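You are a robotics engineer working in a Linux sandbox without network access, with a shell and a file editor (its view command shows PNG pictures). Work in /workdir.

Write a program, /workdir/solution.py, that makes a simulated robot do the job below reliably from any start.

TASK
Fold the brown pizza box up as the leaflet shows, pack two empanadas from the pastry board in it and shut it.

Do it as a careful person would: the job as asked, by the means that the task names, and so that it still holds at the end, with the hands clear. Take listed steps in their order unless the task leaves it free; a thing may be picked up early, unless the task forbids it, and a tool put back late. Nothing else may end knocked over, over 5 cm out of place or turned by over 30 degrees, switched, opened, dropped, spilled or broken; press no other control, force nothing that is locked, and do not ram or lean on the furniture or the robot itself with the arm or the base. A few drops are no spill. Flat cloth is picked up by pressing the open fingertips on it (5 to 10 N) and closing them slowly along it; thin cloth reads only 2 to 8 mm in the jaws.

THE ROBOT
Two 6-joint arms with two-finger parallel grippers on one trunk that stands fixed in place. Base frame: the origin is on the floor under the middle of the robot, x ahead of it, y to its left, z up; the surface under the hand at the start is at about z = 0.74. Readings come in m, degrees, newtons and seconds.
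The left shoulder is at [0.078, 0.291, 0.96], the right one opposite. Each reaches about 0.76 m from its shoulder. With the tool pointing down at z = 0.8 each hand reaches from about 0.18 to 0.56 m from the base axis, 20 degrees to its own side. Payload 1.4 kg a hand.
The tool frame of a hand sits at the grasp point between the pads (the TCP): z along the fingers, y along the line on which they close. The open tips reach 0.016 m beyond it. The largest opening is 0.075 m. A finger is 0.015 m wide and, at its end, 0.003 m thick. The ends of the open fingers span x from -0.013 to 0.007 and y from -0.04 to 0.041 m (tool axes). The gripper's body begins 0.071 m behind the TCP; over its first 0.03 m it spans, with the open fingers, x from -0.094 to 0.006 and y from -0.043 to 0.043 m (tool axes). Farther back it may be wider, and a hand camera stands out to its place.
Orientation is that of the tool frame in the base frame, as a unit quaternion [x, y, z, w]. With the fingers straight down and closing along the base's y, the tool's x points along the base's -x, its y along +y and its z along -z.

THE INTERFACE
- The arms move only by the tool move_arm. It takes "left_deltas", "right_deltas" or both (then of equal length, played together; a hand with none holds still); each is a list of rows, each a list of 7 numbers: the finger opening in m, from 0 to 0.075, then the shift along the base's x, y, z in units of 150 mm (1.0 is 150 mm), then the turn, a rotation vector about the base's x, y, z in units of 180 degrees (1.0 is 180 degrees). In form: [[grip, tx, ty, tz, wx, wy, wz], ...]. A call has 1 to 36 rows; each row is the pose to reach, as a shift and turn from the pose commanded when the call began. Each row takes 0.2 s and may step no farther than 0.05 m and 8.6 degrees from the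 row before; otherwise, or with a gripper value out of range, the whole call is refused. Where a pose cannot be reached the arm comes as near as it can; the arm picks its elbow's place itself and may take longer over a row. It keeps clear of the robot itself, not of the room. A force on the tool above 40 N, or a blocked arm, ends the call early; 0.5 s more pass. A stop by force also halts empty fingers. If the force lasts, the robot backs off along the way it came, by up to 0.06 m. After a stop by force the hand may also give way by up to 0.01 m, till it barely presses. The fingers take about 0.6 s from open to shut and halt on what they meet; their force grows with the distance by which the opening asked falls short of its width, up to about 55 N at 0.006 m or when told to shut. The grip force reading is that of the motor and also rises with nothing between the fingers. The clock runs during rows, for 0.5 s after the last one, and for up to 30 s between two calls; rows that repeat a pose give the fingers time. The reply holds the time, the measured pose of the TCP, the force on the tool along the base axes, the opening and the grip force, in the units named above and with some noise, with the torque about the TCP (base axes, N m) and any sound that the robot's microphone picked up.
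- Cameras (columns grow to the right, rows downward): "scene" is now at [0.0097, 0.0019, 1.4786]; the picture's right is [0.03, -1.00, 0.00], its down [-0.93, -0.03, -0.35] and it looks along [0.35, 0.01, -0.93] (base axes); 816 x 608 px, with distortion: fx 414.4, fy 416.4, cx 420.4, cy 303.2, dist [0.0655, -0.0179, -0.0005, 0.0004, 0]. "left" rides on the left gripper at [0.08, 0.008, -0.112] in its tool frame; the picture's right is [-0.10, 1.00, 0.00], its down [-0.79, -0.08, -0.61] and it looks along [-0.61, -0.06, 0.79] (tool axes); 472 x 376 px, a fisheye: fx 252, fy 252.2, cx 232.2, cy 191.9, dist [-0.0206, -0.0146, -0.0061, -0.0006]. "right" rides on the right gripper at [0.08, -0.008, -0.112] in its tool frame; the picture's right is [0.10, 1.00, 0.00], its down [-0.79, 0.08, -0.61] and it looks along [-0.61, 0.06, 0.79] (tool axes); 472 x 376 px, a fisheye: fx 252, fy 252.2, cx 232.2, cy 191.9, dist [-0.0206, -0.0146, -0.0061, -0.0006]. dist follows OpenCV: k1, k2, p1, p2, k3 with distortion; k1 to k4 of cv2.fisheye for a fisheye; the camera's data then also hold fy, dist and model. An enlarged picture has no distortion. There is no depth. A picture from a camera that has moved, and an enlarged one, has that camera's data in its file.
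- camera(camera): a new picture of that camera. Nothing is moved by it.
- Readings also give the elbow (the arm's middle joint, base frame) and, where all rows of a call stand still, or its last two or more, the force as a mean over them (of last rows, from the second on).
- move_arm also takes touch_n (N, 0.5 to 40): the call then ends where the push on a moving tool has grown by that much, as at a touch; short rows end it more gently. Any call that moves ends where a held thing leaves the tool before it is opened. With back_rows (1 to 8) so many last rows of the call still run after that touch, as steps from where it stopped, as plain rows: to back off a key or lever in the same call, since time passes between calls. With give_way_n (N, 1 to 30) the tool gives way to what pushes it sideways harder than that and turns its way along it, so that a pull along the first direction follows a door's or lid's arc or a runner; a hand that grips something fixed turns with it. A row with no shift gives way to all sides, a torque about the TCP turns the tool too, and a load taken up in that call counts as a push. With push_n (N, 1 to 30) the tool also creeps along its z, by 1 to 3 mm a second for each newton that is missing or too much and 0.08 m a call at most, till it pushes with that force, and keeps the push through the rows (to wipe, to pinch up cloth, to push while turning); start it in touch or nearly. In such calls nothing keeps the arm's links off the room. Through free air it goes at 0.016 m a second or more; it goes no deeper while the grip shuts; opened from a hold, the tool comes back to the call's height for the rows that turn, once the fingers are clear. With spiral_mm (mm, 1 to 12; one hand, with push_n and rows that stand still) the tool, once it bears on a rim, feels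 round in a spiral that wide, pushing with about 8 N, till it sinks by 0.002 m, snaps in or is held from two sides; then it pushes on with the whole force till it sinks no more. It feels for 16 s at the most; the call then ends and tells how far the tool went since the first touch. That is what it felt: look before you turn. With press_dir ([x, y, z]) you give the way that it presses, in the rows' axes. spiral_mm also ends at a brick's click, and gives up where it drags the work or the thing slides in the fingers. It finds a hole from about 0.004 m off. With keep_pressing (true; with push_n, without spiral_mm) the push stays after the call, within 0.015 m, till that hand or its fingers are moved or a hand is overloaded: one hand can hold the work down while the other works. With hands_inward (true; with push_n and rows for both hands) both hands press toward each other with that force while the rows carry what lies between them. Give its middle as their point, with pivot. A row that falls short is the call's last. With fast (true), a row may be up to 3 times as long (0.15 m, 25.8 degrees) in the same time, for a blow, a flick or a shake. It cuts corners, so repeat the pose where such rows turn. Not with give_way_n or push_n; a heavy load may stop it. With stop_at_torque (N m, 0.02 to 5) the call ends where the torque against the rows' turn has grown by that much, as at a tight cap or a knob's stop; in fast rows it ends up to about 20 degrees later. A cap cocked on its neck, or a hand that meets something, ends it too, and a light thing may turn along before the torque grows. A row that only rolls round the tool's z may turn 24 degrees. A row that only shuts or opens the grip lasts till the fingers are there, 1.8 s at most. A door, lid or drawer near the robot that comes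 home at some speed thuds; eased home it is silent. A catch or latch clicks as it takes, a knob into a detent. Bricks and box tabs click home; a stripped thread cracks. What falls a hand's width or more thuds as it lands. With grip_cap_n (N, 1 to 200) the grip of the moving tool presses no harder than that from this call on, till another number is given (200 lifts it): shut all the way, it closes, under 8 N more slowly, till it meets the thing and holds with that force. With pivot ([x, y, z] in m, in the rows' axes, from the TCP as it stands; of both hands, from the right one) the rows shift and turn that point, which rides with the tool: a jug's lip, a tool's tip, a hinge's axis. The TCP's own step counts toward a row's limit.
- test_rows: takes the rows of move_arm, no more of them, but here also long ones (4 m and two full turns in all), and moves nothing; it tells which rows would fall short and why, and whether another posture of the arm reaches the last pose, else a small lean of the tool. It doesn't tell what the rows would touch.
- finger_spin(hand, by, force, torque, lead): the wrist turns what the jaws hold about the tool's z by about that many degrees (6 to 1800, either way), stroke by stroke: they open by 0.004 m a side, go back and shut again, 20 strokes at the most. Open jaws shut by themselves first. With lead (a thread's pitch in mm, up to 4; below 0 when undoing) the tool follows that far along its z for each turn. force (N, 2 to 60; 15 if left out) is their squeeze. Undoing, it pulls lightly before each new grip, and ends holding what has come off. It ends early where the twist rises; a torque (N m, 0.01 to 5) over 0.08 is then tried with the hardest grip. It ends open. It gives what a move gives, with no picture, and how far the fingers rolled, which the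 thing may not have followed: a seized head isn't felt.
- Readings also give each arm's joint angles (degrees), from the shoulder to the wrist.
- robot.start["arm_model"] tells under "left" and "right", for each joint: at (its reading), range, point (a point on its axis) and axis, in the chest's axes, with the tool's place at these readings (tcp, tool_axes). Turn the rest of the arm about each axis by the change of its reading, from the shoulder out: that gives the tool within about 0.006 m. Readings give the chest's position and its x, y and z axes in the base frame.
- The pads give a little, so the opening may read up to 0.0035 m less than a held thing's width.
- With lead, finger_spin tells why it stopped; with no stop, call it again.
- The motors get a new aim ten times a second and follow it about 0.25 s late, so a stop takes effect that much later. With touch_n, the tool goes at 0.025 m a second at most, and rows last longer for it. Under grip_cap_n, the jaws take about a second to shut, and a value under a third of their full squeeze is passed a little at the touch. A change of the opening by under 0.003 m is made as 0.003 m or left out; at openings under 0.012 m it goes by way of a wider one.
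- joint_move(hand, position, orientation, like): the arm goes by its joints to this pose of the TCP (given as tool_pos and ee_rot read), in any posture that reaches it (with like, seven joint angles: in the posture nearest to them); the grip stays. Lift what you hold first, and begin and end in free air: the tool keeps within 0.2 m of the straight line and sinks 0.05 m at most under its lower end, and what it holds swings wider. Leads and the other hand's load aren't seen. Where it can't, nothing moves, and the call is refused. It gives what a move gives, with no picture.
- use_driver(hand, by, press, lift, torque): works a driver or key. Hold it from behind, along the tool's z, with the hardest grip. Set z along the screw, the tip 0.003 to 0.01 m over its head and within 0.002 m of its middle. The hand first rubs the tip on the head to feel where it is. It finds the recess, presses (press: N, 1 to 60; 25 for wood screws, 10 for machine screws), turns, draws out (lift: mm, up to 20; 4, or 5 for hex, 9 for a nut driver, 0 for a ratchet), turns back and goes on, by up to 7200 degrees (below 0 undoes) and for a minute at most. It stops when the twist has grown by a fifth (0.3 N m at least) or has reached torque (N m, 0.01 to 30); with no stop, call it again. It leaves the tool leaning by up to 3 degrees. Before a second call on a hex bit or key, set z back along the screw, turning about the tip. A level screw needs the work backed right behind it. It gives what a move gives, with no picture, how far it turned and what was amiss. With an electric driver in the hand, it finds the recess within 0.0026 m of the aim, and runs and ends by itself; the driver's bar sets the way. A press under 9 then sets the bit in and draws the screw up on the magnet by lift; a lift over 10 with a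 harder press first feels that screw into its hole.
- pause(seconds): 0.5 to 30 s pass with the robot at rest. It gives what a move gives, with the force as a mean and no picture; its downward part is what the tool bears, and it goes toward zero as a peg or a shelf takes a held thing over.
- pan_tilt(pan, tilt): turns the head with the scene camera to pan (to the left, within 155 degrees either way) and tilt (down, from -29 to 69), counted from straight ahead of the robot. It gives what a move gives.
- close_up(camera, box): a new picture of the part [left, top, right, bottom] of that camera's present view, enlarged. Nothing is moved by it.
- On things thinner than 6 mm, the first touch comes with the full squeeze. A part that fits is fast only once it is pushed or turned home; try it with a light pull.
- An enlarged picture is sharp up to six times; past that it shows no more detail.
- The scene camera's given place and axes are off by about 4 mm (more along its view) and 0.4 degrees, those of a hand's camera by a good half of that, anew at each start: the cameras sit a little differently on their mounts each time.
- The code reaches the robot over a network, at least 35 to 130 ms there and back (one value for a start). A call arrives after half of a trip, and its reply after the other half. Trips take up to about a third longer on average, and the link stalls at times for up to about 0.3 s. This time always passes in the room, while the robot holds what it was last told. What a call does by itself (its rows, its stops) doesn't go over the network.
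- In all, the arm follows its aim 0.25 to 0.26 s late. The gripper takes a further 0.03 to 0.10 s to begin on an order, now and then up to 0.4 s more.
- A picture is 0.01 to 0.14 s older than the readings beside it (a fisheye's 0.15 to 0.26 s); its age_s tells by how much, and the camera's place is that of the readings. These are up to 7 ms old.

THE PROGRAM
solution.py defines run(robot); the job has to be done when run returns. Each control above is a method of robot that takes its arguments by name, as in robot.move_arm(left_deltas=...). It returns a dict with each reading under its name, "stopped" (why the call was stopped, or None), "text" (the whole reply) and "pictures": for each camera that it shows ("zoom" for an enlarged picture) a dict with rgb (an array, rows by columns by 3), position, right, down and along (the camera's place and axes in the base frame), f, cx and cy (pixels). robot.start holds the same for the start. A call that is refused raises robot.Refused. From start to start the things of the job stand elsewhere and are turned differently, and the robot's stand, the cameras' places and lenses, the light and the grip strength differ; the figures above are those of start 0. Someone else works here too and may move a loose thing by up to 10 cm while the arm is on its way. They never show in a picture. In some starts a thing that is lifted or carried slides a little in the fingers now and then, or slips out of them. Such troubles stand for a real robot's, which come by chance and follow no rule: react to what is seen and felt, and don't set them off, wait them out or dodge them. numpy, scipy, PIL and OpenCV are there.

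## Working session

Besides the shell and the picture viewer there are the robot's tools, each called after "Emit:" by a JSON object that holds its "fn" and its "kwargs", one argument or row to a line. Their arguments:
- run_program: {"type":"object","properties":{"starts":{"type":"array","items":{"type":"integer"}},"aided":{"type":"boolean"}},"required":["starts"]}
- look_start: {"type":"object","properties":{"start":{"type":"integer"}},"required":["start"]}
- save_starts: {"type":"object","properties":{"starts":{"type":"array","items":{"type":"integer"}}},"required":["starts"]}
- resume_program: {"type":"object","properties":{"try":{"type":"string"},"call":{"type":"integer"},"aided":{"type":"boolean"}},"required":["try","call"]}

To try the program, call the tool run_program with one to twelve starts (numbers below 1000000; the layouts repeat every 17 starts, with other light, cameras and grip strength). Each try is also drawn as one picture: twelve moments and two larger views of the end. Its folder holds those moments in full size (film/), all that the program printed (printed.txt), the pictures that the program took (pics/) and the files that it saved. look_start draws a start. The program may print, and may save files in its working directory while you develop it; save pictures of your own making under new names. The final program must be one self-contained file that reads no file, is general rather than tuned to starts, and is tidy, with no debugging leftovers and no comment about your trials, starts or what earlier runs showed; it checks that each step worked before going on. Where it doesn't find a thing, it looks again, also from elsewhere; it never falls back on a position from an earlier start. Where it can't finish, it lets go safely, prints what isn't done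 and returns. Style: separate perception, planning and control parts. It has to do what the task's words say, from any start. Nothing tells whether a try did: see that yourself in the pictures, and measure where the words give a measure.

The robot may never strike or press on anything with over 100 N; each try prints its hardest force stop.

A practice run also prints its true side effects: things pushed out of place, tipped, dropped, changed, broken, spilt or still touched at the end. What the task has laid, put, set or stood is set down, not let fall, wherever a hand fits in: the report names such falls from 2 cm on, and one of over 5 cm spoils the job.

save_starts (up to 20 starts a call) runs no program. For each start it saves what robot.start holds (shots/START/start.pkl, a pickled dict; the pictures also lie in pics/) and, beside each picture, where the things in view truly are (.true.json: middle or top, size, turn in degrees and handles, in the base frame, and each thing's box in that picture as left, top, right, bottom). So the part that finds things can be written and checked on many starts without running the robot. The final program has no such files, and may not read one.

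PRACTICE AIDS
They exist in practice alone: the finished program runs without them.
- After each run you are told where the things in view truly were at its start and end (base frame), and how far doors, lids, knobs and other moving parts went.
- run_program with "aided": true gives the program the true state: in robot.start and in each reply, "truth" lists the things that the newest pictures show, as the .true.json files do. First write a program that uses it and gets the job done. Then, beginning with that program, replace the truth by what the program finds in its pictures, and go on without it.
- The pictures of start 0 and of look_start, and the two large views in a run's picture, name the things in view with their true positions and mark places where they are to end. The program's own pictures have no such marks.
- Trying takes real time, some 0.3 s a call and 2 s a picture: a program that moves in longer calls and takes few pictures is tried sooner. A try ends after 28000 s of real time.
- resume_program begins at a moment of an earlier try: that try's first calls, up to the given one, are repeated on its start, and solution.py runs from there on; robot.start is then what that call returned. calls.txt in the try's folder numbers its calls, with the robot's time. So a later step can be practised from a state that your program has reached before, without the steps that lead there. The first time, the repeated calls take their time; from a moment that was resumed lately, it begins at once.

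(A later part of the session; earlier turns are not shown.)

```bash
cd /workdir && wc -l src/*.py && cat src/g_job.py
```

```text
   203 src/a_base.py
   458 src/b_perception.py
   150 src/c_kinematics.py
   302 src/d_control.py
   126 src/d_eyes.py
   823 src/e_strokes.py
   189 src/f_planning.py
   508 src/g_job.py
  2759 total


# ---------------------------------------------------------------------------------------
# The job
# ---------------------------------------------------------------------------------------

class Step:
    """A part of the job: when it is done, which strokes may do it, and what they should leave.

    `teams` gives alternatives; each is a list of strokes for the working hand, and maybe one for the other.
    """

    tries, needed = 4, True
    result = {}         # the creases as the step should leave them
    watch = {}          # the creases to measure after each attempt, with their least and most angle
    stages = ({},)      # the states in which it calls for different strokes
    headroom = 80       # how high a hand has to rise to be clear of the box

    def __init__(self):
        self.upset = None       # what broke the last attempt off
        self.chosen = ()        # its strokes
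        self.carried = []       # the kinds of stroke that were carried through since the last setback
        self.failed = []        # the stances of attempts that came to nothing

    def weigh(self, strokes):
        for stroke in strokes:
            stroke.cost += self.failed.count(stroke.stance)
        return strokes

    def choose(self, job):
        return job.planner.choose([list(map(self.weigh, team)) for team in self.teams(job.box)])

    def perform(self, job, stroke, holder=None):
        if holder:
            job.bring(holder)
            holder.run(job.bot)
        job.bring(stroke)
        stroke.run(job.bot)
        self.review(job, stroke)

    def review(self, job, stroke):
        job.park(stroke.hand, box=job.box.folded(self.result))
        job.look(self.watch, self.result)

    def progress(self, box):
        return sum(box.angles[name] for name in self.watch)


def pinches(kind, box, panel, asides=(0,)):
    along_u = PANELS[panel].outward[0] == 0
    cameras = {"left": (180,) if along_u else (90, 270), "right": (180,) if along_u else (270, 90)}
    usual = "right" if panel == "inner wall" else "left"
    return [([kind(hand, box, camera, lean, cost + i / 4 + (hand != usual) / 2, panel=panel, aside=aside)
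              for hand in HANDS for i, aside in enumerate(asides)
              for camera, lean, cost in level_stances(cameras[hand], (0, 10, -8, 20))],)]


class RaiseSide(Step):
    tries = 10

    def __init__(self, side):
        super().__init__()
        self.what, self.sign, self.panel = f"raise the {side} side", SIDES[side], side + " side"
        ears = [f"{side} {end} ear" for end in ("front", "back")]
        self.result = {self.panel: 86, **dict.fromkeys(ears, -20)}
        self.watch = {self.panel: (0, 95), **dict.fromkeys(ears, (-50, 0))}
        self.stages = ({self.panel: 0}, {self.panel: 12})

    def done(self, job):
        return job.box.angles[self.panel] >= (84 if self.carried.count(Sweep) < 2 else 79)

    def teams(self, box):
        if box.angles[self.panel] < (20 if self.upset else 5) and self.carried.count(FirstLift) < 2:
            return pinches(FirstLift, box, self.panel, (0, 20, -20))
        teams = []
        for hand, way, cameras in (("left", 1, (90, 270, 135, 225, 180)), ("right", -1, (270, 90, 225, 135, 180))):
            sweeps = [Sweep(hand, box, camera, lean, cost + i / 2 + (way < 0) / 2, panel=self.panel, aside=way * aside)
                      for i, aside in enumerate((10, 40))
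                      for camera, lean, cost in stances(cameras if self.sign > 0 else cameras[:2],
                                                        (0, 6 * self.sign), (0, 15 * way, 30 * way))]
            spots = [(-u * self.sign, -way * v) for v in (15, 40) for u in (0, 20, 35)]
            teams.append((sweeps, holders(other(hand), box, spots, 22)))
        return teams


class FoldEar(Step):
    def __init__(self, side, end):
        super().__init__()
        self.what, self.side, self.end = f"fold the {side} {end} ear in", side, end
        self.ear = f"{side} {end} ear"
        self.result, self.watch = {self.ear: 87}, {self.ear: (-50, 100), side + " side": (55, 95)}

    def done(self, job):
        return job.box.angles[self.ear] >= 72

    def teams(self, box):
        way, teams = 1 if self.end == "back" else -1, []
        bearings = ((180 + 90 * way, 0), (180 + 70 * way, 0), (180 + 55 * way, 0), (180, 55), (180 - 20 * way, 50))
        for hand, outward in (("left", 1), ("right", -1)):
            folds = [EarFold(hand, box, camera, lean, cost + i / 4 + (outward != way), side=self.side, end=self.end,
                             swivel=swivel) for i, (bearing, swivel) in enumerate(bearings)
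                     for camera, lean, cost in stances((bearing,), (0, -9, 6), np.array([0, 12, 22, -8]) * outward)]
            spots = [(0, -95 * way)] if outward == way else [(-u * SIDES[self.side], 100 * way) for u in (45, 62)]
            teams.append((folds, holders(other(hand), box, spots, 20)))
        return teams


class StraightenSide(Step):
    tries, needed = 2, False

    def __init__(self, side):
        super().__init__()
        self.what, self.sign, self.panel = f"straighten the {side} side", SIDES[side], side + " side"
        self.result, self.watch, self.stages = {self.panel: 86}, {self.panel: (55, 95)}, ({self.panel: 72},)

    def done(self, job):
        return job.box.angles[self.panel] >= 82

    def teams(self, box):
        return [([Straighten(hand, box, *stance, panel=self.panel, aside=35 * way)
                  for stance in stances(cameras, (14 * self.sign, 5 * self.sign), (0, 15 * way, 30 * way))],
                 holders(other(hand), box, [(0, -95 * way)], 20))
                for hand, way, cameras in (("right", -1, (270, 125, 235, 180)), ("left", 1, (90, 235, 125, 180)))]


class CloseFront(Step):
    what, tries, headroom = "fold the front wall over and click its tabs in", 10, 110
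    result = {"front wall": 89.5, "wall top": 87, "inner wall": 92.5, "near side": 89.5, "far side": 89.5,
              **{f"{side} {end} ear": 88 for side in SIDES for end in ("front", "back")}}
    watch = {"front wall": (0, 95), "wall top": (0, 100), "inner wall": (0, 115)}
    stages = ({}, {"inner wall": 10})

    def done(self, job):
        return job.bot.clicks > 0 and job.box.angles["front wall"] > 80 and self.progress(job.box) > 245

    def choose(self, job):
        """How far a wall that stands up is curled shows only from behind it."""
        wall = job.box.angles["front wall"]
        if self.progress(job.box) > 40 and wall < 80:
            job.park()
            if job.peer("left", 90, (0, 20, 90), (0, 10)):
                job.box = job.glance("left", {**self.watch, "front wall": (max(wall - 8, 0), wall + 8)})
        return super().choose(job)

    def teams(self, box):
        if self.progress(box) < (15 if self.upset else 4.5) and self.carried.count(FirstLift) < 2:
            return pinches(FirstLift, box, "inner wall", (0, -15))
        rolls = [FrontWall("right", box, *stance) for stance in level_stances((180,), (12, 0, 25))]
        return [(rolls, holders("left", box, [(0, 50), (0, 35), (0, 95)], 22))]


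class BendFlap(Step):
    """The flap is left springy: pressing on the front wall from inside, it is what keeps the lid shut."""

    tries = 9

    def __init__(self, panel, enough):
        super().__init__()
        self.what, self.panel, self.enough = f"bend the lid's {panel} up", panel, enough
        self.result, self.watch = {panel: enough + 6}, {panel: (0, 100)}
        self.stages = ({panel: 0}, {panel: 25})

    def done(self, job):
        return job.box.angles[self.panel] >= self.enough

    def teams(self, box):
        kind = FirstLift if box.angles[self.panel] < 13 else Curl
        return pinches(kind, box, self.panel, (0, -15) if self.panel == "flap" else (10, 20))


class CreaseBackWall(Step):
    what, headroom = "crease the back wall", 190
    result, watch = {"back wall": 31}, {"back wall": (0, 70), "lid": (0, 50)}

    def done(self, job):
        return job.box.angles["back wall"] >= 20

    def teams(self, box):
        lifts = [RaiseLid("left", box, camera, lean, cost + (side == "far"), side=side) for side, sign in SIDES.items()
                 for camera, lean, cost in stances((90,), (-1.5 * sign,), (0, 7))]
        holds = [Hold("right", box, *stance, spot=spot, force=15) for spot in ((0, -18), (18, -15))
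                 for stance in stances((180, 215), (0, -15), (-25, -35))]
        return [(lifts, holds)]


class Pack(Step):
    """The first empanada goes to the box's far half, and the second one beside it."""

    what, tries = "pack two empanadas", 10
    GRASPS = tuple(itertools.product((24, 14, 32, 4), (0, -6, 6)))
    loose, inside = (), ()      # the empanadas that are still to be moved, and those in the box with their u

    def done(self, job):
        return sum(bool(np.all(np.abs(job.box.local([*e.middle, 0])[:2]) < (58, 30))) for e in job.empanadas) >= 2

    def teams(self, box, grasps=((24, 0), (32, 0))):
        def places(empanada):
            u = -32 if any(u > 0 for e, u in self.inside if e is not empanada) else 32
            return [Place("right", box, camera, grasp, i / 2 + abs(grasp[0] - 24) / 15 + abs(grasp[1]) / 5, spot=(u, 5))
                    for i, camera in enumerate((270, 90)) for grasp in grasps]

        fetches = [Fetch("right", box, camera, place.grasp, place.cost + 7 * i, empanada=e, place=place)
                   for i, e in enumerate(self.loose) for camera in (e.yaw + 180, e.yaw) for place in places(e)]
        return [(fetches or places(None),)]

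    def choose(self, job):
        """An empanada that lies in the box but in the way of a second one is put right first."""
        box = job.box
        if len(job.empanadas) < 2:
            job.search_empanadas()
        self.inside = [(e, box.local([*e.middle, 0])[0]) for e in job.empanadas if box.holds(e.middle)]
        settled = [e for e, u in self.inside if 18 < abs(u) < 58 and abs(box.local([*e.middle, 0])[1]) < 30
                   and abs(wrap(2 * (e.yaw - box.yaw - 90))) < 40]
        shoulder = job.bot.arms["right"].chain.base[:2]
        self.loose = sorted((e for e in job.empanadas if e not in settled),
                            key=lambda e: (not box.holds(e.middle), norm(e.middle - shoulder)))
        if not self.loose:
            raise Setback("no empanada is seen")
        return (job.planner.choose([list(map(self.weigh, team)) for team in self.teams(box, self.GRASPS)])
                or job.planner.choose([(self.weigh(self.rakes(job, self.loose[0], shoulder)),)]))

    @staticmethod
    def rakes(job, empanada, shoulder):
        toward, table = shoulder - empanada.middle, job.planner.surroundings
        ways = [way for way in (70, 50, 30) if norm(toward) > 430 + way
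                and (way == 30 or table.on_board(empanada.middle + (way + 30) * toward / norm(toward)))]
        return [Rake("right", job.box, np.degrees(atan2(toward[1], toward[0])), (lean, 0), i + lean / 10,
                     empanada=empanada, way=way) for i, way in enumerate(ways) for lean in (18, 26, 33, 39, 45)]

    def perform(self, job, fetch):
        job.travel("right", fetch.hover())
        fetch.aim_at(job.eyes.empanada_under("right", fetch.empanada))
        try:
            fetch.run(job.bot)
            if fetch.place:
                fetch.place.box = job.glance("right", loaded=True)
                fetch.place.run(job.bot)
        except Setback:
            if fetch.holds(job.bot):
                fetch.put_back(job.bot)
            raise
        job.park("right")
        job.look(whole=True)


class ShutLid(Step):
    what, tries, headroom = "shut the lid", 6, 210
    result, watch = {"back wall": 89, "lid": 91, "flap": 87}, {"back wall": (15, 93), "lid": (0, 95)}

    def done(self, job):
        return job.box.angles["back wall"] > 82 and job.box.swing > 176

    def teams(self, box):
        return [([LidPush("left", box, *stance) for stance in stances((180, 150, 210), (0, -12, 12), (32, 24, 40))],
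                 [Tuck("right", box, *stance) for stance in stances((180,), (0, -12, -24), (-15, -21))])]

    def choose(self, job):
        if self.chosen and job.box.swing < 168:
            job.box = job.box.folded({"flap": 50})      # it has sprung back
        if isinstance(self.upset, WingCaught):
            for side, sign in SIDES.items():
                self.bend_in(job, side, sign)
        return super().choose(job)

    def bend_in(self, job, side, sign):
        nips = [SetWing("left", job.box, *stance, side=side) for stance in stances((90,), (-8 * sign,), (0, -10, 10))]
        for nip in job.planner.choose([(nips,)]) or ():
            job.bring(nip)
            nip.run(job.bot)
            job.park(height=self.headroom)
            job.look(self.watch)

    def perform(self, job, push, tuck):
        job.bring(tuck)
        tuck.run(job.bot)
        job.bring(push)
        push.run(job.bot, tuck)
        self.review(job, tuck)


def make_steps():
    return [RaiseSide("far"), RaiseSide("near"),
            *(FoldEar(side, end) for side in ("near", "far") for end in ("back", "front")),
            StraightenSide("far"), StraightenSide("near"), CloseFront(),
            BendFlap("far wing", 84), BendFlap("near wing", 84), BendFlap("flap", 44),
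            CreaseBackWall(), Pack(), ShutLid()]


class Job:
    TABLE = 740.0
    GAZES = ((15, 62), (40, 55), (-20, 55), (10, 45))       # pan and tilt
    VIEWS = ((90, (-60, 90, 72), (0, 0)), (90, (110, 40, 72), (0, 10)), (130, (20, -60, 72), (0, 25)),
             (180, (-30, -90, 72), (-10, 0)), (170, (0, 20, 90), (-25, 0)), (180, (-20, 150, 120), (5, 20)),
             (245, (60, 110, 72), (0, 0)))                  # the left hand's bearing, place and lean

    def __init__(self, robot):
        self.bot = Bot(robot)
        self.eyes, self.planner = Eyes(self.bot), Planner(self.bot.arms)
        self.box, self.empanadas = Box((400, 100, self.TABLE), 0), []
        self.sightings = {hand: ([], []) for hand in HANDS}
        self.steps = make_steps()

    def prepare(self):
        self.persist("find the box", self.survey)
        for _ in range(3):
            if self.persist("move the box within reach", self.relocate):
                break
        for hand in HANDS:
            self.persist("calibrate an arm", lambda: self.calibrate(hand))

    def work(self):
        while self.steps:
            self.achieve(self.steps[0])
            self.steps.pop(0)

    def persist(self, what, action, tries=4):
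        for _ in range(tries):
            try:
                return action()
            except Setback as setback:
                note("SETBACK", what, setback)
                self.recover(Step())
        raise GiveUp(f"could not {what}")

    def achieve(self, step):
        for _ in range(step.tries):
            if step.done(self):
                break
            note_step(self, step)
            before = step.progress(self.box)
            try:
                step.perform(self, *self.strokes_for(step))
                step.upset, step.carried = None, [*step.carried, type(step.chosen[0])]
            except Setback as setback:
                note("SETBACK", step.what, setback)
                step.upset, step.carried = setback, []
                self.recover(step)
            if step.upset or (step.watch and step.progress(self.box) < before + 3):
                step.failed += [stroke.stance for stroke in step.chosen]
        if step.needed and not step.done(self):
            raise GiveUp(f"could not {step.what}")
        self.box = self.box.folded({name: angle for name, angle in step.result.items() if name not in step.watch})

    def strokes_for(self, step):
        for _ in range(3):
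            step.chosen = step.choose(self) or ()
            if step.chosen:
                note("strokes", step.chosen)
                self.park(other(step.chosen[-1].hand), only=True)
                return step.chosen
            self.park()
            self.look(whole=True)
            self.relocate()
        raise Setback("the hands cannot reach")

    # Seeing

    def survey(self):
        self.park()
        for pan, tilt in self.GAZES:
            self.bot.call("pan_tilt", pan=pan, tilt=tilt)
            box = self.eyes.find_blank(self.TABLE)
            if box:
                self.box = box
                return self.look(whole=True)
        raise Setback("the blank is not seen")

    def look(self, watch=None, guess=None, whole=False):
        self.box = self.eyes.box_from_above(self.box, watch or {}, guess or {})
        note_look(self, "look", self.box, watch)
        if whole:
            self.empanadas, self.planner.surroundings = self.eyes.table(self.box)

    def glance(self, hand, watch=None, loaded=False):
        box = self.eyes.box_from_hand(hand, self.box, watch, loaded)
        note_look(self, "glance " + hand, box, watch)
        return box

    def peer(self, hand, bearing, place, lean):
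        """Holds the hand's camera about so over the box, if it can; for the right hand all is mirrored."""
        way, (u, v, z), swings = 1 if hand == "left" else -1, place, np.array([0, -15, 15])
        cameras = [180 + way * (bearing + more - 180) for more in (0, 20, -20)]
        views = [Peer(hand, self.box, camera, leans, cost + i / 2, place=(u + more, way * v, z))
                 for i, more in enumerate((0, -50, 50))
                 for camera, leans, cost in stances(cameras, lean[0] + swings, way * (lean[1] - swings))]
        chosen = self.planner.choose([(views,)], spare=1)
        with suppress(NoWay):
            if chosen:
                self.travel(hand, chosen[0].hover())
                self.bot.settle(hand, 1)
                return True
        return False

    def search_empanadas(self):
        """Looks over the table with each hand's camera for what the head's camera does not show."""
        for hand, y in (("right", -200), ("right", -20), ("left", 150)):
            if len(self.empanadas) < 2:
                self.park(other(hand), only=True)
                self.travel(hand, Aim(np.array([400, y, 1010.0]), DOWN))
                self.empanadas += [e for e in self.eyes.empanadas(self.eyes.hand(hand), self.box, self.planner.surroundings)
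                                   if all(norm(e.middle - known.middle) > 40 for known in self.empanadas)]

    def calibrate(self, hand):
        """Finds where the hand really is from its camera's views of the flat blank, and from a touch."""
        arm, (sightings, touches) = self.bot.arms[hand], self.sightings[hand]
        way = 1 if hand == "left" else -1
        fresh = [sighting for view in self.VIEWS if self.peer(hand, *view) for sighting in self.eyes.sight_hand(hand, self.box)]
        self.park(hand)
        before = self.box
        self.look()
        if norm(self.box.place - before.place) > 3:
            raise Setback("the blank has moved")
        sightings += fresh
        if len(sightings) < 4 or not arm.calibrate(sightings, touches):
            raise Setback("too few views of the blank agree")
        for spots in ([(-60, 60 * way), (0, 60 * way)], [(90, 0), (50, 20 * way)]):
            chosen = self.planner.choose([(holders(hand, self.box, spots, 6),)])
            if chosen:
                self.bring(chosen[0])
                chosen[0].run(self.bot)
                touches.append((arm.joints - arm.offsets, self.TABLE + CARD - 0.3))
                arm.calibrate(sightings, touches)
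                self.lift(hand, Step.headroom)
        self.park(hand)

    # Moving

    def travel(self, hand, aim, box=None):
        self.bot.play({hand: self.planner.route(hand, aim, box or self.box)}, NO_CAP)

    def bring(self, stroke):
        """Takes the hand to the stroke's start, and sets the stroke by what the hand's camera sees there."""
        self.travel(stroke.hand, stroke.hover())
        self.bot.pin_down(stroke.hand)
        stroke.box = self.glance(stroke.hand)

    def lift(self, hand, height):
        """Lets go, takes the load off the hand and raises it straight up, as far as it can go of that way."""
        arm = self.bot.arms[hand]
        aim, up = arm.aim, arm.headroom(self.TABLE + height - arm.shape.hand[:, 2].min())
        opening = np.clip(arm.opening + 10, 36, WIDEST) if aim.opening == SHUT else aim.opening
        if up > 12 or aim.wrench.any() or aim.opening == SHUT:
            outward = Y if hand == "left" else -Y
            for aside in (0 * Y, 30 * outward, 30 * X, 70 * outward, 50 * (outward - X)):
                with suppress(NoWay):
                    self.bot.move({hand: [Aim(aim.tcp + aside / 5, aim.axes, opening, rows=3),
                                          Aim(aim.tcp + aside + up * Z, aim.axes, opening)]}, speed=120)
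                    return
            raise NoWay(f"the {hand} hand cannot rise")

    def park(self, first="left", only=False, height=Step.headroom, box=None):
        hands = (first,) if only else (first, other(first))
        for hand in hands:
            place = np.array(self.planner.PARK[hand], float)
            if norm(self.bot.arms[hand].aim.tcp - place) > 40:
                self.lift(hand, height)
                self.travel(hand, Aim(place, DOWN), box)
        for hand in hands:
            self.bot.pin_down(hand)

    def relocate(self):
        """Moves the box to where the coming steps can be done; False if it ends well off that place."""
        needs, angles = [], {}
        for step in self.steps:
            needs += [(step.teams, {**angles, **stage}) for stage in (step.stages if needs else ({}, *step.stages[1:]))]
            angles = {**angles, **step.result}
        strokes = self.planner.relocation(self.box, needs)
        if not strokes:
            raise Setback("no place for the box")
        start, goal = self.box, strokes[0].way[-1]
        if len(strokes) == 1:
            self.bring(strokes[0])
        else:
            for drag in strokes:
                self.travel(drag.hand, drag.hover())
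            self.look()
            if start.way_to(self.box) > 20:
                raise Setback("the box has moved")
        strokes[0].run(self.bot, *strokes[1:])
        self.box = goal
        self.park()
        self.look(whole=True)
        return self.box.way_to(goal) < 20

    def recover(self, step):
        """Gets the hands clear after a setback, and looks what has become of things."""
        working = step.chosen[0].hand if step.chosen else "left"
        for height, first in itertools.product((step.headroom, Step.headroom), (working, other(working))):
            with suppress(Setback):
                self.park(first, height=height)
                return self.look(step.watch, step.result, whole=True) if self.eyes.table_edges else None
            note("SETBACK in recovery", _S.get("last"))
        raise GiveUp("could not get the hands clear and see the box again")

    def let_go(self):
        for hand in HANDS:
            with suppress(Setback):
                self.lift(hand, Step.headroom)


def run(robot):
    job = Job(robot)
    try:
        job.prepare()
        job.work()
    except GiveUp as reason:
        job.let_go()
        print(f"Gave up: {reason}. Not done: {'; '.join(step.what for step in job.steps)}.")
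```

```bash
cd /workdir && cat src/d_eyes.py && cat dev/sub.py && cat dev/build.py && cat dev/hooks.py
```

```text
class Eyes:
    """Takes pictures with the robot masked out, through cameras that have been put right."""

    SHELF = np.array([(x, y, 900.0) for x in (-100, 160) for y in np.linspace(-430, 430, 9)])
    LOAD = np.array([(x, y, z - 0.4 * x) for x in (-55, 60) for y in (-28, 28) for z in (-14, 20)])

    def __init__(self, bot):
        self.bot = bot
        self.last_whole = None
        self.forget()

    def forget(self):
        self.head_motion, self.table_edges, self.card_tan = (np.eye(3), np.zeros(3)), None, None

    def scene(self, middle=None, radius=None):
        """The whole view, or the part that shows `radius` to either side of `middle`."""
        if middle is None:
            view = self.last_whole = View(self.bot.call("camera", camera="scene")["pictures"]["scene"])
        else:
            whole = self.last_whole.moved(*self.head_motion)
            size = np.array(whole.hidden.shape[::-1])
            half = radius * whole.focal[0] / ((middle - whole.origin) @ whole.axes[2]) * size / size[0]
            centre = np.clip(whole.project(middle), half, size - half)
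            part = np.r_[centre - half, centre + half].astype(int).tolist()
            view = View(self.bot.call("close_up", camera="scene", box=part)["pictures"]["zoom"])
        view = view.moved(*self.head_motion)
        view.card_tan = self.card_tan
        view.hide([self.SHELF] + [solid for arm in self.bot.arms.values() for solid in arm.shape.solids()], 3)
        return view

    def around(self, *boxes):
        rim = np.vstack([corners for box in boxes for corners in box.corners().values()])
        return self.scene((rim.min(0) + rim.max(0)) / 2, max(np.ptp(rim[:, 1]) / 2, np.ptp(rim[:, 0]) / 1.5) + 50)

    def hand(self, hand, loaded=False):
        picture, arm = self.bot.call("camera", camera=hand)["pictures"][hand], self.bot.arms[hand]
        view, pose = View(picture).moved(*arm.camera_motion()), arm.pose
        load = [self.LOAD @ pose.axes.T + pose.tcp] if loaded else []
        view.hide(arm.shape.solids()[:3] + self.bot.arms[other(hand)].shape.solids() + load, 7)
        return view

    def find_blank(self, table):
        """Finds the flat blank anywhere in view and the table's edges, and puts the scene camera right."""
        self.forget()
        whole = self.scene()
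        box = search_box(whole, Box((400, 100, table), 0), range(-180, 180, 5))
        box = fit_box([BoxMatch(whole, box)], box)
        view = self.around(box)
        note_view(self, "blank", view, box)
        match = BoxMatch(view, box)
        box = fit_box([match], box)
        *motion, agreeing = sight_blank(view, box, find_table_edges(whole, box)[0])
        note("blank", box.place, match.agreement(box), agreeing, np.degrees(to_rotvec(motion[0])) * 10)
        if min(match.agreement(box)) < 0.7 or agreeing < 120:
            return None
        self.head_motion, self.card_tan = motion, match.card_tan
        self.table_edges = find_table_edges(whole.moved(*motion), box)
        note("edges", self.table_edges)
        return box

    def box_from_above(self, box, watch, guess):
        for _ in range(3):
            starts = [box, box.folded(guess)] if guess else [box]
            view = self.around(*starts)
            match = BoxMatch(view, box)
            note_view(self, "scene", view, box, watch, guess)
            fitted = max((fit_box([match], start, watch) for start in starts), key=match.score)
            if match.agreement(fitted)[0] > 0.85 and norm(fitted.origin - box.origin) < 25:
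                return fitted
            note("lost", match.agreement(fitted), fitted.place - box.place)
            box = search_box(self.scene(), fitted, np.arange(-45, 46, 5) + box.yaw, within=170)
        raise Setback("the box is not seen")

    def box_from_hand(self, hand, box, watch, loaded):
        view = self.hand(hand, loaded)
        match = BoxMatch(view, box)
        note_view(self, hand, view, box, watch, {})
        fitted = fit_box([match], box, watch)
        if match.agreement(fitted)[0] < 0.85 or box.way_to(fitted) > 22:
            note("lost", match.agreement(fitted), fitted.place - box.place)
            raise Setback("the box is not where it was")
        return fitted

    def sight_hand(self, hand, box):
        """One sighting for `Arm.calibrate`, or none if too little of the blank's outline is found."""
        arm, view = self.bot.arms[hand], self.hand(hand)
        note_view(self, "sight " + hand, view, box)
        aimed = aim_at_blank(view, box, self.table_edges[0])
        *motion, agreeing = sight_blank(aimed, box, self.table_edges[0])
        seen, (rotation, shift) = aimed.moved(*motion), arm.camera_motion()
        turned = seen.axes.T @ view.axes
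        note("sighting", hand, agreeing, np.degrees(to_rotvec(turned)), seen.origin - view.origin)
        tcp = seen.origin + turned @ (rotation @ arm.read_tcp + shift - view.origin)
        return [(arm.joints - arm.offsets, tcp, turned @ rotation @ arm.read_axes)] if agreeing > 60 else []

    def table(self, box):
        """The empanadas, and the map of all that stands around the box."""
        view = self.scene()
        note_view(self, "whole", view, box, {}, {})
        found = find_empanadas(view, box.origin[2] + BOARD_HEIGHT)
        surroundings = Surroundings(view, box, found, *self.table_edges)
        return self.empanadas(view, box, surroundings, found), surroundings

    def empanadas(self, view, box, surroundings, found=None):
        """The empanadas in a view, each at the height of what it lies on."""
        table = box.origin[2]
        found = found or find_empanadas(view, table + BOARD_HEIGHT)
        for empanada in found:
            if not surroundings.on_board(empanada.middle):
                foot = table + CARD * box.holds(empanada.middle)
                empanada.middle += (empanada.middle - view.origin[:2]) * (empanada.foot - foot) / (view.origin[2] - foot)
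                empanada.foot = foot
        note_food(found)
        return found

    def empanada_under(self, hand, empanada):
        view = self.hand(hand)
        note_view(self, "pick", view, None, empanada, {})
        match = EmpanadaMatch(view, empanada.foot, empanada.middle)
        found = match.best
        note_food([found])
        if not match.gold or norm(found.middle - empanada.middle) > 26 or abs(wrap(2 * (found.yaw - empanada.yaw))) > 56:
            raise Setback("the empanada is not where it was")
        return found
def sub(p,a,b,n=1):
    p={'A':'a_base','B':'b_perception','K':'c_kinematics','C':'d_control','Y':'d_eyes','S':'e_strokes','P':'f_planning','G':'g_job'}.get(p,p)
    p=p if '/' in p else f'/workdir/src/{p}.py'
    s=open(p).read(); assert s.count(a)>=1,(p,a); assert n!=1 or s.count(a)==1,(p,a,s.count(a)); open(p,'w').write(s.replace(a,b))
def between(p,a,b,new):
    p={'A':'a_base','B':'b_perception','K':'c_kinematics','C':'d_control','Y':'d_eyes','S':'e_strokes','P':'f_planning','G':'g_job'}.get(p,p)
    p=p if '/' in p else f'/workdir/src/{p}.py'
    s=open(p).read(); assert s.count(a)==1,(a,s.count(a)); i=s.index(a); j=s.index(b,i+1) if b else len(s); open(p,'w').write(s[:i]+new+s[j:])
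import sys,re,ast
parts='a_base b_perception c_kinematics d_control d_eyes e_strokes f_planning g_job'.split()
src=''.join(open(f'/workdir/src/{p}.py').read() for p in parts)
def dev(options):
    return src+f'\nDEV_OPTIONS = {options!r}\n'+open('/workdir/dev/hooks.py').read()
def final():
    lines=[l for l in src.split('\n') if not re.search(r'\bnote(_\w+)?\(',l)]
    out='\n'.join(lines)
    out=re.sub(r'except Setback as setback:(?!\n.*setback)','except Setback:',out)
    ast.parse(out); assert 'dev_' not in out
    return out
if __name__=='__main__':
    if sys.argv[1:2]==['final']: text=final()
    else:
        o={}
        for a in sys.argv[1:]:
            k,v=a.split('=',1); o[k]={'1':True,'0':False}.get(v,v)
        text=dev(o)
    ast.parse(text); open('/workdir/solution.py','w').write(text); print('built',text.count('\n'),'lines')


# ================================ DEV HOOKS ================================
import pickle as _pickle, time as _time, os as _os, traceback as _tb
np.set_printoptions(precision=1, suppress=True, linewidth=200)
DEV = dict(truth=False, stop=None, resume=None, views=True)
DEV.update(DEV_OPTIONS)
_S = dict(n=0, clock=0.0, truth={}, tbox=None, cpu=_time.process_time(), things=[], offset=None)
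_NAMES = {"left side": "near side", "right side": "far side", "left front ear": "near front ear", "right front ear": "far front ear",
          "left back ear": "near back ear", "right back ear": "far back ear", "left lid wing": "near wing", "right lid wing": "far wing",
          "lid flap": "flap"}
_SHORT = {"near side": "NS", "far side": "FS", "near front ear": "NFE", "far front ear": "FFE", "near back ear": "NBE", "far back ear": "FBE",
          "near wing": "NW", "far wing": "FW", "flap": "FL", "front wall": "W", "wall top": "WT", "inner wall": "IW", "back wall": "BW", "lid": "L"}


def note(*a):
    with open("log.txt", "a") as f:
        print(_S["n"], f"{_S['clock']:.0f}s", " ".join(map(str, a)).replace("array", "").replace("np.float64", ""), file=f)


def _take_truth(reply):
    _S["clock"] = reply.get("clock", _S["clock"])
    fresh = {}
    for t in reply.get("truth", []) or []:
        name = t["name"].replace("brown pizza box", "").strip()
        if t["name"] == "brown pizza box":
            _S["tbox"] = np.array([1000 * t["centre"][0], 1000 * t["centre"][1], t["yaw"], t.get("tilt", 0)])
        elif "now" in t and t["name"].startswith("brown pizza box"):
            fresh[_NAMES.get(name, name)] = t["now"]
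    if reply.get("truth"):
        _S["truth"].update(fresh)
        _S["fresh"] = fresh
        _S["things"] = [t for t in reply["truth"] if not t["name"].startswith("brown pizza box")]


_call = Bot.call


def _dev_call(self, name, **arguments):
    cpu = _time.process_time() - _S["cpu"]
    if cpu > 4:
        note(f"cpu {cpu:.1f}")
    reply = _call(self, name, **arguments)
    _S["n"] += 1
    _take_truth(reply)
    for line in reply["text"].splitlines():
        if line.startswith("heard") or "short" in line:
            note("TEXT", line[:200])
    _S["cpu"] = _time.process_time()
    return reply


Bot.call = _dev_call


def _angles(angles):
    return " ".join(f"{_SHORT[k]}={v:.0f}" for k, v in sorted(angles.items()) if k in _SHORT and abs(v) > 0.45)


def _place():
    return "" if _S["tbox"] is None else f"|{_S['tbox'][0]:.0f},{_S['tbox'][1]:.0f},{_S['tbox'][2]:.0f}" + (f" tilt{_S['tbox'][3]}" if _S["tbox"][3] else "")


def note_move(bot, stroke):
    arm = bot.arms[stroke.hand]
    aim, pose = arm.aim, arm.pose
    note("  ", type(stroke).__name__, stroke.hand[0], "tip", stroke.box.local(pose.tcp + pose.axes @ TIP), "goal",
         np.round(stroke.box.local(aim.tcp + aim.axes @ TIP)).astype(int), "F", np.round(aim.wrench[:3] @ stroke.box.axes).astype(int),
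         f"R{arm.force:.0f} o{arm.opening:.0f}" + (f" roll{np.degrees(np.arcsin(-pose.axes[:, 2] @ stroke.box.axes[:, 1])):.0f}" if isinstance(stroke, FrontWall) else ""), _angles({k: v for k, v in _S.get("fresh", {}).items() if abs(v - _S.get("shown", {}).get(k, 0)) > 0.6}), _place())
    _S["shown"] = {**_S.get("shown", {}), **{k: v for k, v in _S.get("fresh", {}).items() if abs(v - _S.get("shown", {}).get(k, 0)) > 0.6}}


class _Pickler(_pickle.Pickler):
    def persistent_id(self, obj):
        if isinstance(obj, type) and globals().get(obj.__name__) is obj:
            return obj.__name__
        if obj is not None and obj is _S.get("robot"):
            return "ROBOT"


class _Unpickler(_pickle.Unpickler):
    def persistent_load(self, name):
        return _S.get("robot") if name == "ROBOT" else globals()[name]


def _dump(obj, path):
    with open(path, "wb") as f:
        _Pickler(f, 4).dump(obj)


def _load(path):
    with open(path, "rb") as f:
        return _Unpickler(f).load()


class _Stop(BaseException):
    pass


def note_step(job, step):
    _S["job"] = job
    note("STEP", step.what, "box", job.box.place, _angles(job.box.angles), "TRUE", _angles(_S["truth"]), _place())
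    if DEV["views"]:
        _dump((job, {k: v for k, v in _S.items() if k not in ("robot", "job")}), f"ck_{_S['n']}.pkl")
    if DEV["stop"] and DEV["stop"] in step.what:
        raise _Stop()


def note_look(job, tag, box, watch):
    fresh = _S.get("fresh", {})
    errors = " ".join(f"{_SHORT[k]}:{box.angles[k]:.0f}/{fresh[k]:.0f}" + "!" * int(abs(box.angles[k] - fresh[k]) > 5) if k in fresh else f"{_SHORT[k]}:{box.angles[k]:.0f}/?"
                      for k in (watch or {}))
    note(tag.upper(), box.place, errors, "" if _S["tbox"] is None else f"err{box.place - _S['tbox'][:3]}")
    if DEV["truth"] and (tag == "look" or watch):
        box.angles.update({k: v for k, v in _S["truth"].items() if k in (watch or {})})
        box._frames = None


def note_view(eyes, tag, view, box, watch=None, guess=None):
    if DEV["views"]:
        v = copy.copy(view)
        v.rgb, v.hidden = cv2.imencode('.png', view.rgb, [cv2.IMWRITE_PNG_COMPRESSION, 1])[1], (np.packbits(view.hidden), view.hidden.shape)
        _os.makedirs("views", exist_ok=True)
        _dump(dict(tag=tag, view=v, box=box, watch=watch, guess=guess, truth=dict(_S["truth"]), fresh=dict(_S.get("fresh", {})), tbox=_S["tbox"],
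                   things=_S["things"], n=_S["n"]), f"views/{_S['n']:03d}.pkl")


def note_tuck(stroke):
    job = _S.get("job")
    if job and DEV["views"]:
        note_view(job.eyes, "tuck", job.eyes.hand("right"), stroke.box.folded({"back wall": 90, "lid": 66}), {}, {})


def note_food(found):
    true = [(np.round(1000 * np.array(t["centre"])), round(t["yaw"] % 180)) for t in _S["things"] if t["name"] == "empanada"]
    note("empanadas", [(e.middle, e.foot, round(e.yaw)) for e in found], "TRUE", true)


Setback.__init__ = lambda self, *a: _S.update(last=str(a)) or Exception.__init__(self, *a)
Stroke.__repr__ = lambda self: f"{type(self).__name__}({self.hand}, {self.camera:.0f}, {self.lean})"
_relocate = Job.relocate


def _dev_relocate(self):
    if DEV["stop"] == "relocate":
        _dump((self, {k: v for k, v in _S.items() if k not in ("robot", "job")}), f"ck_{_S['n']}.pkl")
        raise _Stop()
    return _relocate(self)


Job.relocate = _dev_relocate
_run = run


def run(robot):
    _S["robot"] = robot
    _take_truth(robot.start)
    try:
        if DEV["resume"]:
            job, state = _load(DEV["resume"])
            _S.update(state)
            fresh = Job.__new__(Job)
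            if DEV.get("steps", True):
                names = [s.what for s in job.steps]
                job.steps = [s for s in make_steps() if s.what in names]
            for arm in job.bot.arms.values():
                arm.read(robot.start)
            exec(DEV.get("do", ""), globals(), dict(job=job))
            try:
                job.work()
            except GiveUp as reason:
                note("GAVE UP", reason)
                print("gave up", reason)
        else:
            _run(robot)
        note("END", "TRUE", _angles(_S["truth"]), _place())
    except _Stop:
        note("STOPPED")
    except Exception:
        note("CRASH", _tb.format_exc())
        print("CRASH", _tb.format_exc()[-400:])
```

```bash
cd /workdir && sed -n 1,215p src/e_strokes.py
```

```text
# ---------------------------------------------------------------------------------------
# Control: the strokes of one hand
# ---------------------------------------------------------------------------------------

def leaning(lean):
    """The rotation that leans an upright thing's top toward (u, v) by so many degrees."""
    return from_rotvec(np.radians([-lean[1], lean[0], 0]))


class Stroke:
    """What one hand does, held with its camera at a bearing from u and its top leaning toward (u, v).

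    `keys` are the poses by which the planner judges it; the hand is brought to `hover` before `run`.
    """

    touches = ()        # the panels that the fingers may meet above their tips
    at_food = False
    clearance = 0.8     # from the other panels

    def __init__(self, hand, box, camera, lean, cost, **details):
        self.hand, self.box, self.camera, self.lean, self.cost = hand, box, camera, np.array(lean, float), cost
        self.__dict__.update(details)

    @property
    def stance(self):
        return type(self), self.hand, round(self.camera / 20), *np.round(self.lean / 8)

    def hover(self):
        return self.keys()[0]

    def axes(self, tilt=(0, 0)):
        return self.box.axes @ leaning(tilt) @ leaning(self.lean) @ turn(Z, self.camera - 180) @ DOWN

    def tip(self, axes, opening, finger):
        """From the TCP to the end of the finger that lies toward `finger` (u, v), or to between the two."""
        side = 0 if finger is None else np.sign(self.box.axes[:, :2] @ finger @ axes[:, 1])
        return axes @ (TIP + side * opening / 2 * Y)

    def at(self, place, opening=0.0, finger=None, force=(0, 0, 0), rows=0, tilt=(0, 0), grip=None, folds=None,
           torque=(0, 0, 0)):
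        """The aim that has that fingertip at a place on the box and pushing with `force`."""
        axes = self.axes(tilt)
        tip, force = self.tip(axes, opening, finger), self.box.axes @ force
        return Aim(self.box.point(place) - tip, axes, opening if grip is None else grip,
                   np.r_[force, cross(tip, force) + self.box.axes @ torque], rows, folds and self.box.folded(folds))

    def bearable(self, bot, wanted):
        """As much of that downward press as the hand, which already presses a little, can keep up."""
        arm = bot.arms[self.hand]
        return np.clip(LASTING_FORCE - arm.force - arm.aim.wrench[2], wanted - 6, wanted)

    def where(self, bot, finger=None):
        arm = bot.arms[self.hand]
        pose = arm.pose
        return self.box.local(pose.tcp + self.tip(pose.axes, arm.opening, finger))

    def go(self, bot, *aims, **options):
        kept = bot.move({self.hand: aims}, **options)
        note_move(bot, self)
        return kept

    def rise(self, bot, by, **options):
        arm = bot.arms[self.hand]
        self.go(bot, Aim(arm.aim.tcp + arm.headroom(by) * Z, arm.aim.axes, arm.aim.opening), **options)


class Peer(Stroke):
    """Holds the hand's camera over a place."""

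    def keys(self):
        return [self.at(self.place, WIDEST)]


class Hold(Stroke):
    """Presses the box down at a spot with the shut fingers."""

    clearance = 4

    def hover(self):
        return self.at((*self.spot, 80))

    def keys(self):
        return [self.at((*self.spot, CARD), force=(0, 0, -self.force), rows=3)]

    def run(self, bot):
        self.go(bot, self.at((*self.spot, 11)), self.at((*self.spot, CARD), rows=2), *self.keys())


class Drag(Stroke):
    """One of the two hands that slide the box through the places of `way` under their shut fingers."""

    PRESS, SLIDING = 13, 0.45
    level = CARD        # the card's height as this hand feels it

    def on(self, box, up=0, pull=None, rows=0):
        """The hand leans toward its shoulder as far as it must to reach."""
        reach = box.local(self.shoulder)[:2] - self.spot
        toward = reach / norm(reach)
        lean = self.lean + toward * max(0, (norm(reach) - 470) / 4.3 - self.lean @ toward)
        force = (0, 0, 0) if pull is None else pull @ box.axes - self.PRESS * Z
        aim = Stroke(self.hand, box, self.camera, lean, 0).at((*self.spot, self.level + up), force=force, rows=rows)
        return replace(aim, box=box)

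    def pull(self, box, goal):
        """This hand's share of what overcomes the friction under the two pressed panels."""
        spots = np.array([(*self.spot, 0), (*self.partner, 0)])
        feet = np.vstack([spots + 85 * X, spots - 85 * X])
        ways = goal.point(feet) - box.point(feet)
        frictions = self.PRESS * self.SLIDING / 2 * ways / np.maximum(np.linalg.norm(ways, axis=1), 1)[:, None]
        torque = np.cross(box.point(feet) - box.point(spots.mean(0)), frictions).sum(0)
        apart = box.axes @ (spots[0] - spots[1])
        return frictions.sum(0) / 2 + cross(torque, apart) / norm(apart) ** 2

    def keys(self):
        way = [self.box, *self.way]
        return [self.on(self.box, 72), *(self.on(box, pull=self.pull(*leg)) for leg in zip(way, way[1:]) for box in leg),
                self.on(way[-1], 72)]

    def toward(self, box, goal):
        steps = [box.placed(*place) for place in np.linspace(box.place, goal.place, 2 + int(box.way_to(goal) / 14))]
        aims = [self.on(b, pull=self.pull(a, b), rows=1) for a, b in zip(steps, steps[1:])]
        return [self.on(box, pull=self.pull(*steps[:2]), rows=2), *aims]

    def felt_box(self, bot, partner):
        (a, b), (felt_a, felt_b) = (self.spot, partner.spot), (self.where(bot)[:2], partner.where(bot)[:2])
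        turned = np.angle(complex(*(felt_a - felt_b)) / complex(*(a - b)), deg=True)
        origin = (felt_a + felt_b) / 2 - turn(Z, turned)[:2, :2] @ (a + b) / 2
        return self.box.placed(*self.box.point((*origin, 0))[:2], self.box.yaw + turned)

    def run(self, bot, partner):
        both, box, at_rest = (self, partner), self.box, np.zeros(3)
        bot.move({drag.hand: [drag.on(box, 20), drag.on(box, rows=3), drag.on(box, pull=at_rest, rows=3)]
                  for drag in both})
        for drag in both:
            drag.spot, drag.level = drag.where(bot)[:2], drag.where(bot)[2]
        for goal in self.way:
            lag = np.zeros(3)
            for _ in range(3):
                if box.way_to(goal) > 5:
                    beyond = goal.placed(*goal.place + 0.85 * lag)
                    bot.move({drag.hand: drag.toward(box, beyond) for drag in both})
                    box, self.level, partner.level = self.felt_box(bot, partner), self.where(bot)[2], partner.where(bot)[2]
                    note("   drag", beyond.place, box.place, round(self.level), round(partner.level), _place())
                    lag = np.clip(beyond.place - box.place, (-20, -20, -8), (20, 20, 8))
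        bot.move({drag.hand: [drag.on(box, pull=at_rest, rows=3), drag.on(box, 1, rows=3), drag.on(box, 72)]
                  for drag in both})


class Tow(Stroke):
    """Takes the box by the wall that stands at `spot` through the places of `way`."""

    def on_wall(self, box, z, opening, rows=0):
        aim = Stroke(self.hand, box, self.camera, self.lean, 0).at((*self.spot, z), opening, rows=rows)
        return replace(aim, box=box)

    def keys(self):
        return [self.on_wall(self.box, 85, 30), *(self.on_wall(box, 24, 30) for box in (self.box, *self.way)),
                self.on_wall(self.way[-1], 85, 30)]

    def run(self, bot):
        self.go(bot, self.on_wall(self.box, 24, 30))
        self.go(bot, self.on_wall(self.box, 24, SHUT, 8), cap=12)
        self.go(bot, *(self.on_wall(box, 24, SHUT) for box in self.way), speed=80, spin=15)
        self.go(bot, self.on_wall(self.way[-1], 24, 30, 4), self.on_wall(self.way[-1], 85, 30), cap=NO_CAP)


class FlapStroke(Stroke):
    """A stroke across the crease of `panel`, `aside` from its middle; x counts outward from the crease."""

    def __init__(self, *stance, panel, aside):
        super().__init__(*stance)
        self.panel, self.touches = panel, (panel, "wall top") if panel == "inner wall" else (panel,)
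        self.outward, self.length = PANELS[panel].outward[:2], PANELS[panel].length
        self.crease = PANELS[panel].hinge[:2] + aside * np.abs(self.outward[::-1])
        self.slid = 0.0     # how much farther out the crease is felt than it was seen

    @property
    def angle(self):
        return max(self.box.angles[self.panel], 0)

    def across(self, x, z, force=(0, 0), **details):
        return self.at((*self.crease + self.outward * (x + self.slid), z),
                       force=(*self.outward * force[0], force[1]), **details)

    def felt(self, bot, finger=None):
        place = self.where(bot, finger)
        return (place[:2] - self.crease) @ self.outward - self.slid, place[2]


class Pinch(FlapStroke):
    """One finger presses the card `inset` behind the crease; the other one closes on the flap's edge."""

    def pressing(self, inset, z, roll, opening, rows=0, force=0, grip=None, share=0):
        """`share` is the part of the force that the outer finger bears."""
        return self.across(-inset, z, (0, -force), opening=opening, finger=-self.outward, rows=rows, grip=grip,
                           tilt=-roll * self.outward, torque=share * opening * cross(Z, (*self.outward, 0)))

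    def underside(self, inset, angle, radius):
        """A point of the flap as seen from the pressing fingertip."""
        c, s = cos_sin(angle)
        return np.array([inset + radius * c + CARD / 2 * s, radius * s - CARD / 2 * (c + 1)])

    def roll_for(self, inset, angle, overlap=0):
        """The roll at which the closing finger reaches `overlap` past the flap's edge."""
        x, z = self.underside(inset, angle, self.length)
        return np.degrees(atan2(z, x) - asin(min(1, overlap / np.hypot(x, z))))

    def opening_for(self, inset, angle, roll):
        c, s = cos_sin(roll)
        x, z = self.underside(inset, angle, np.linspace(0, self.length, 90))
        return max((x * c + z * s)[np.r_[(z * c > x * s)[:-1], True]])

    def take_bearings(self, bot, angle):
```

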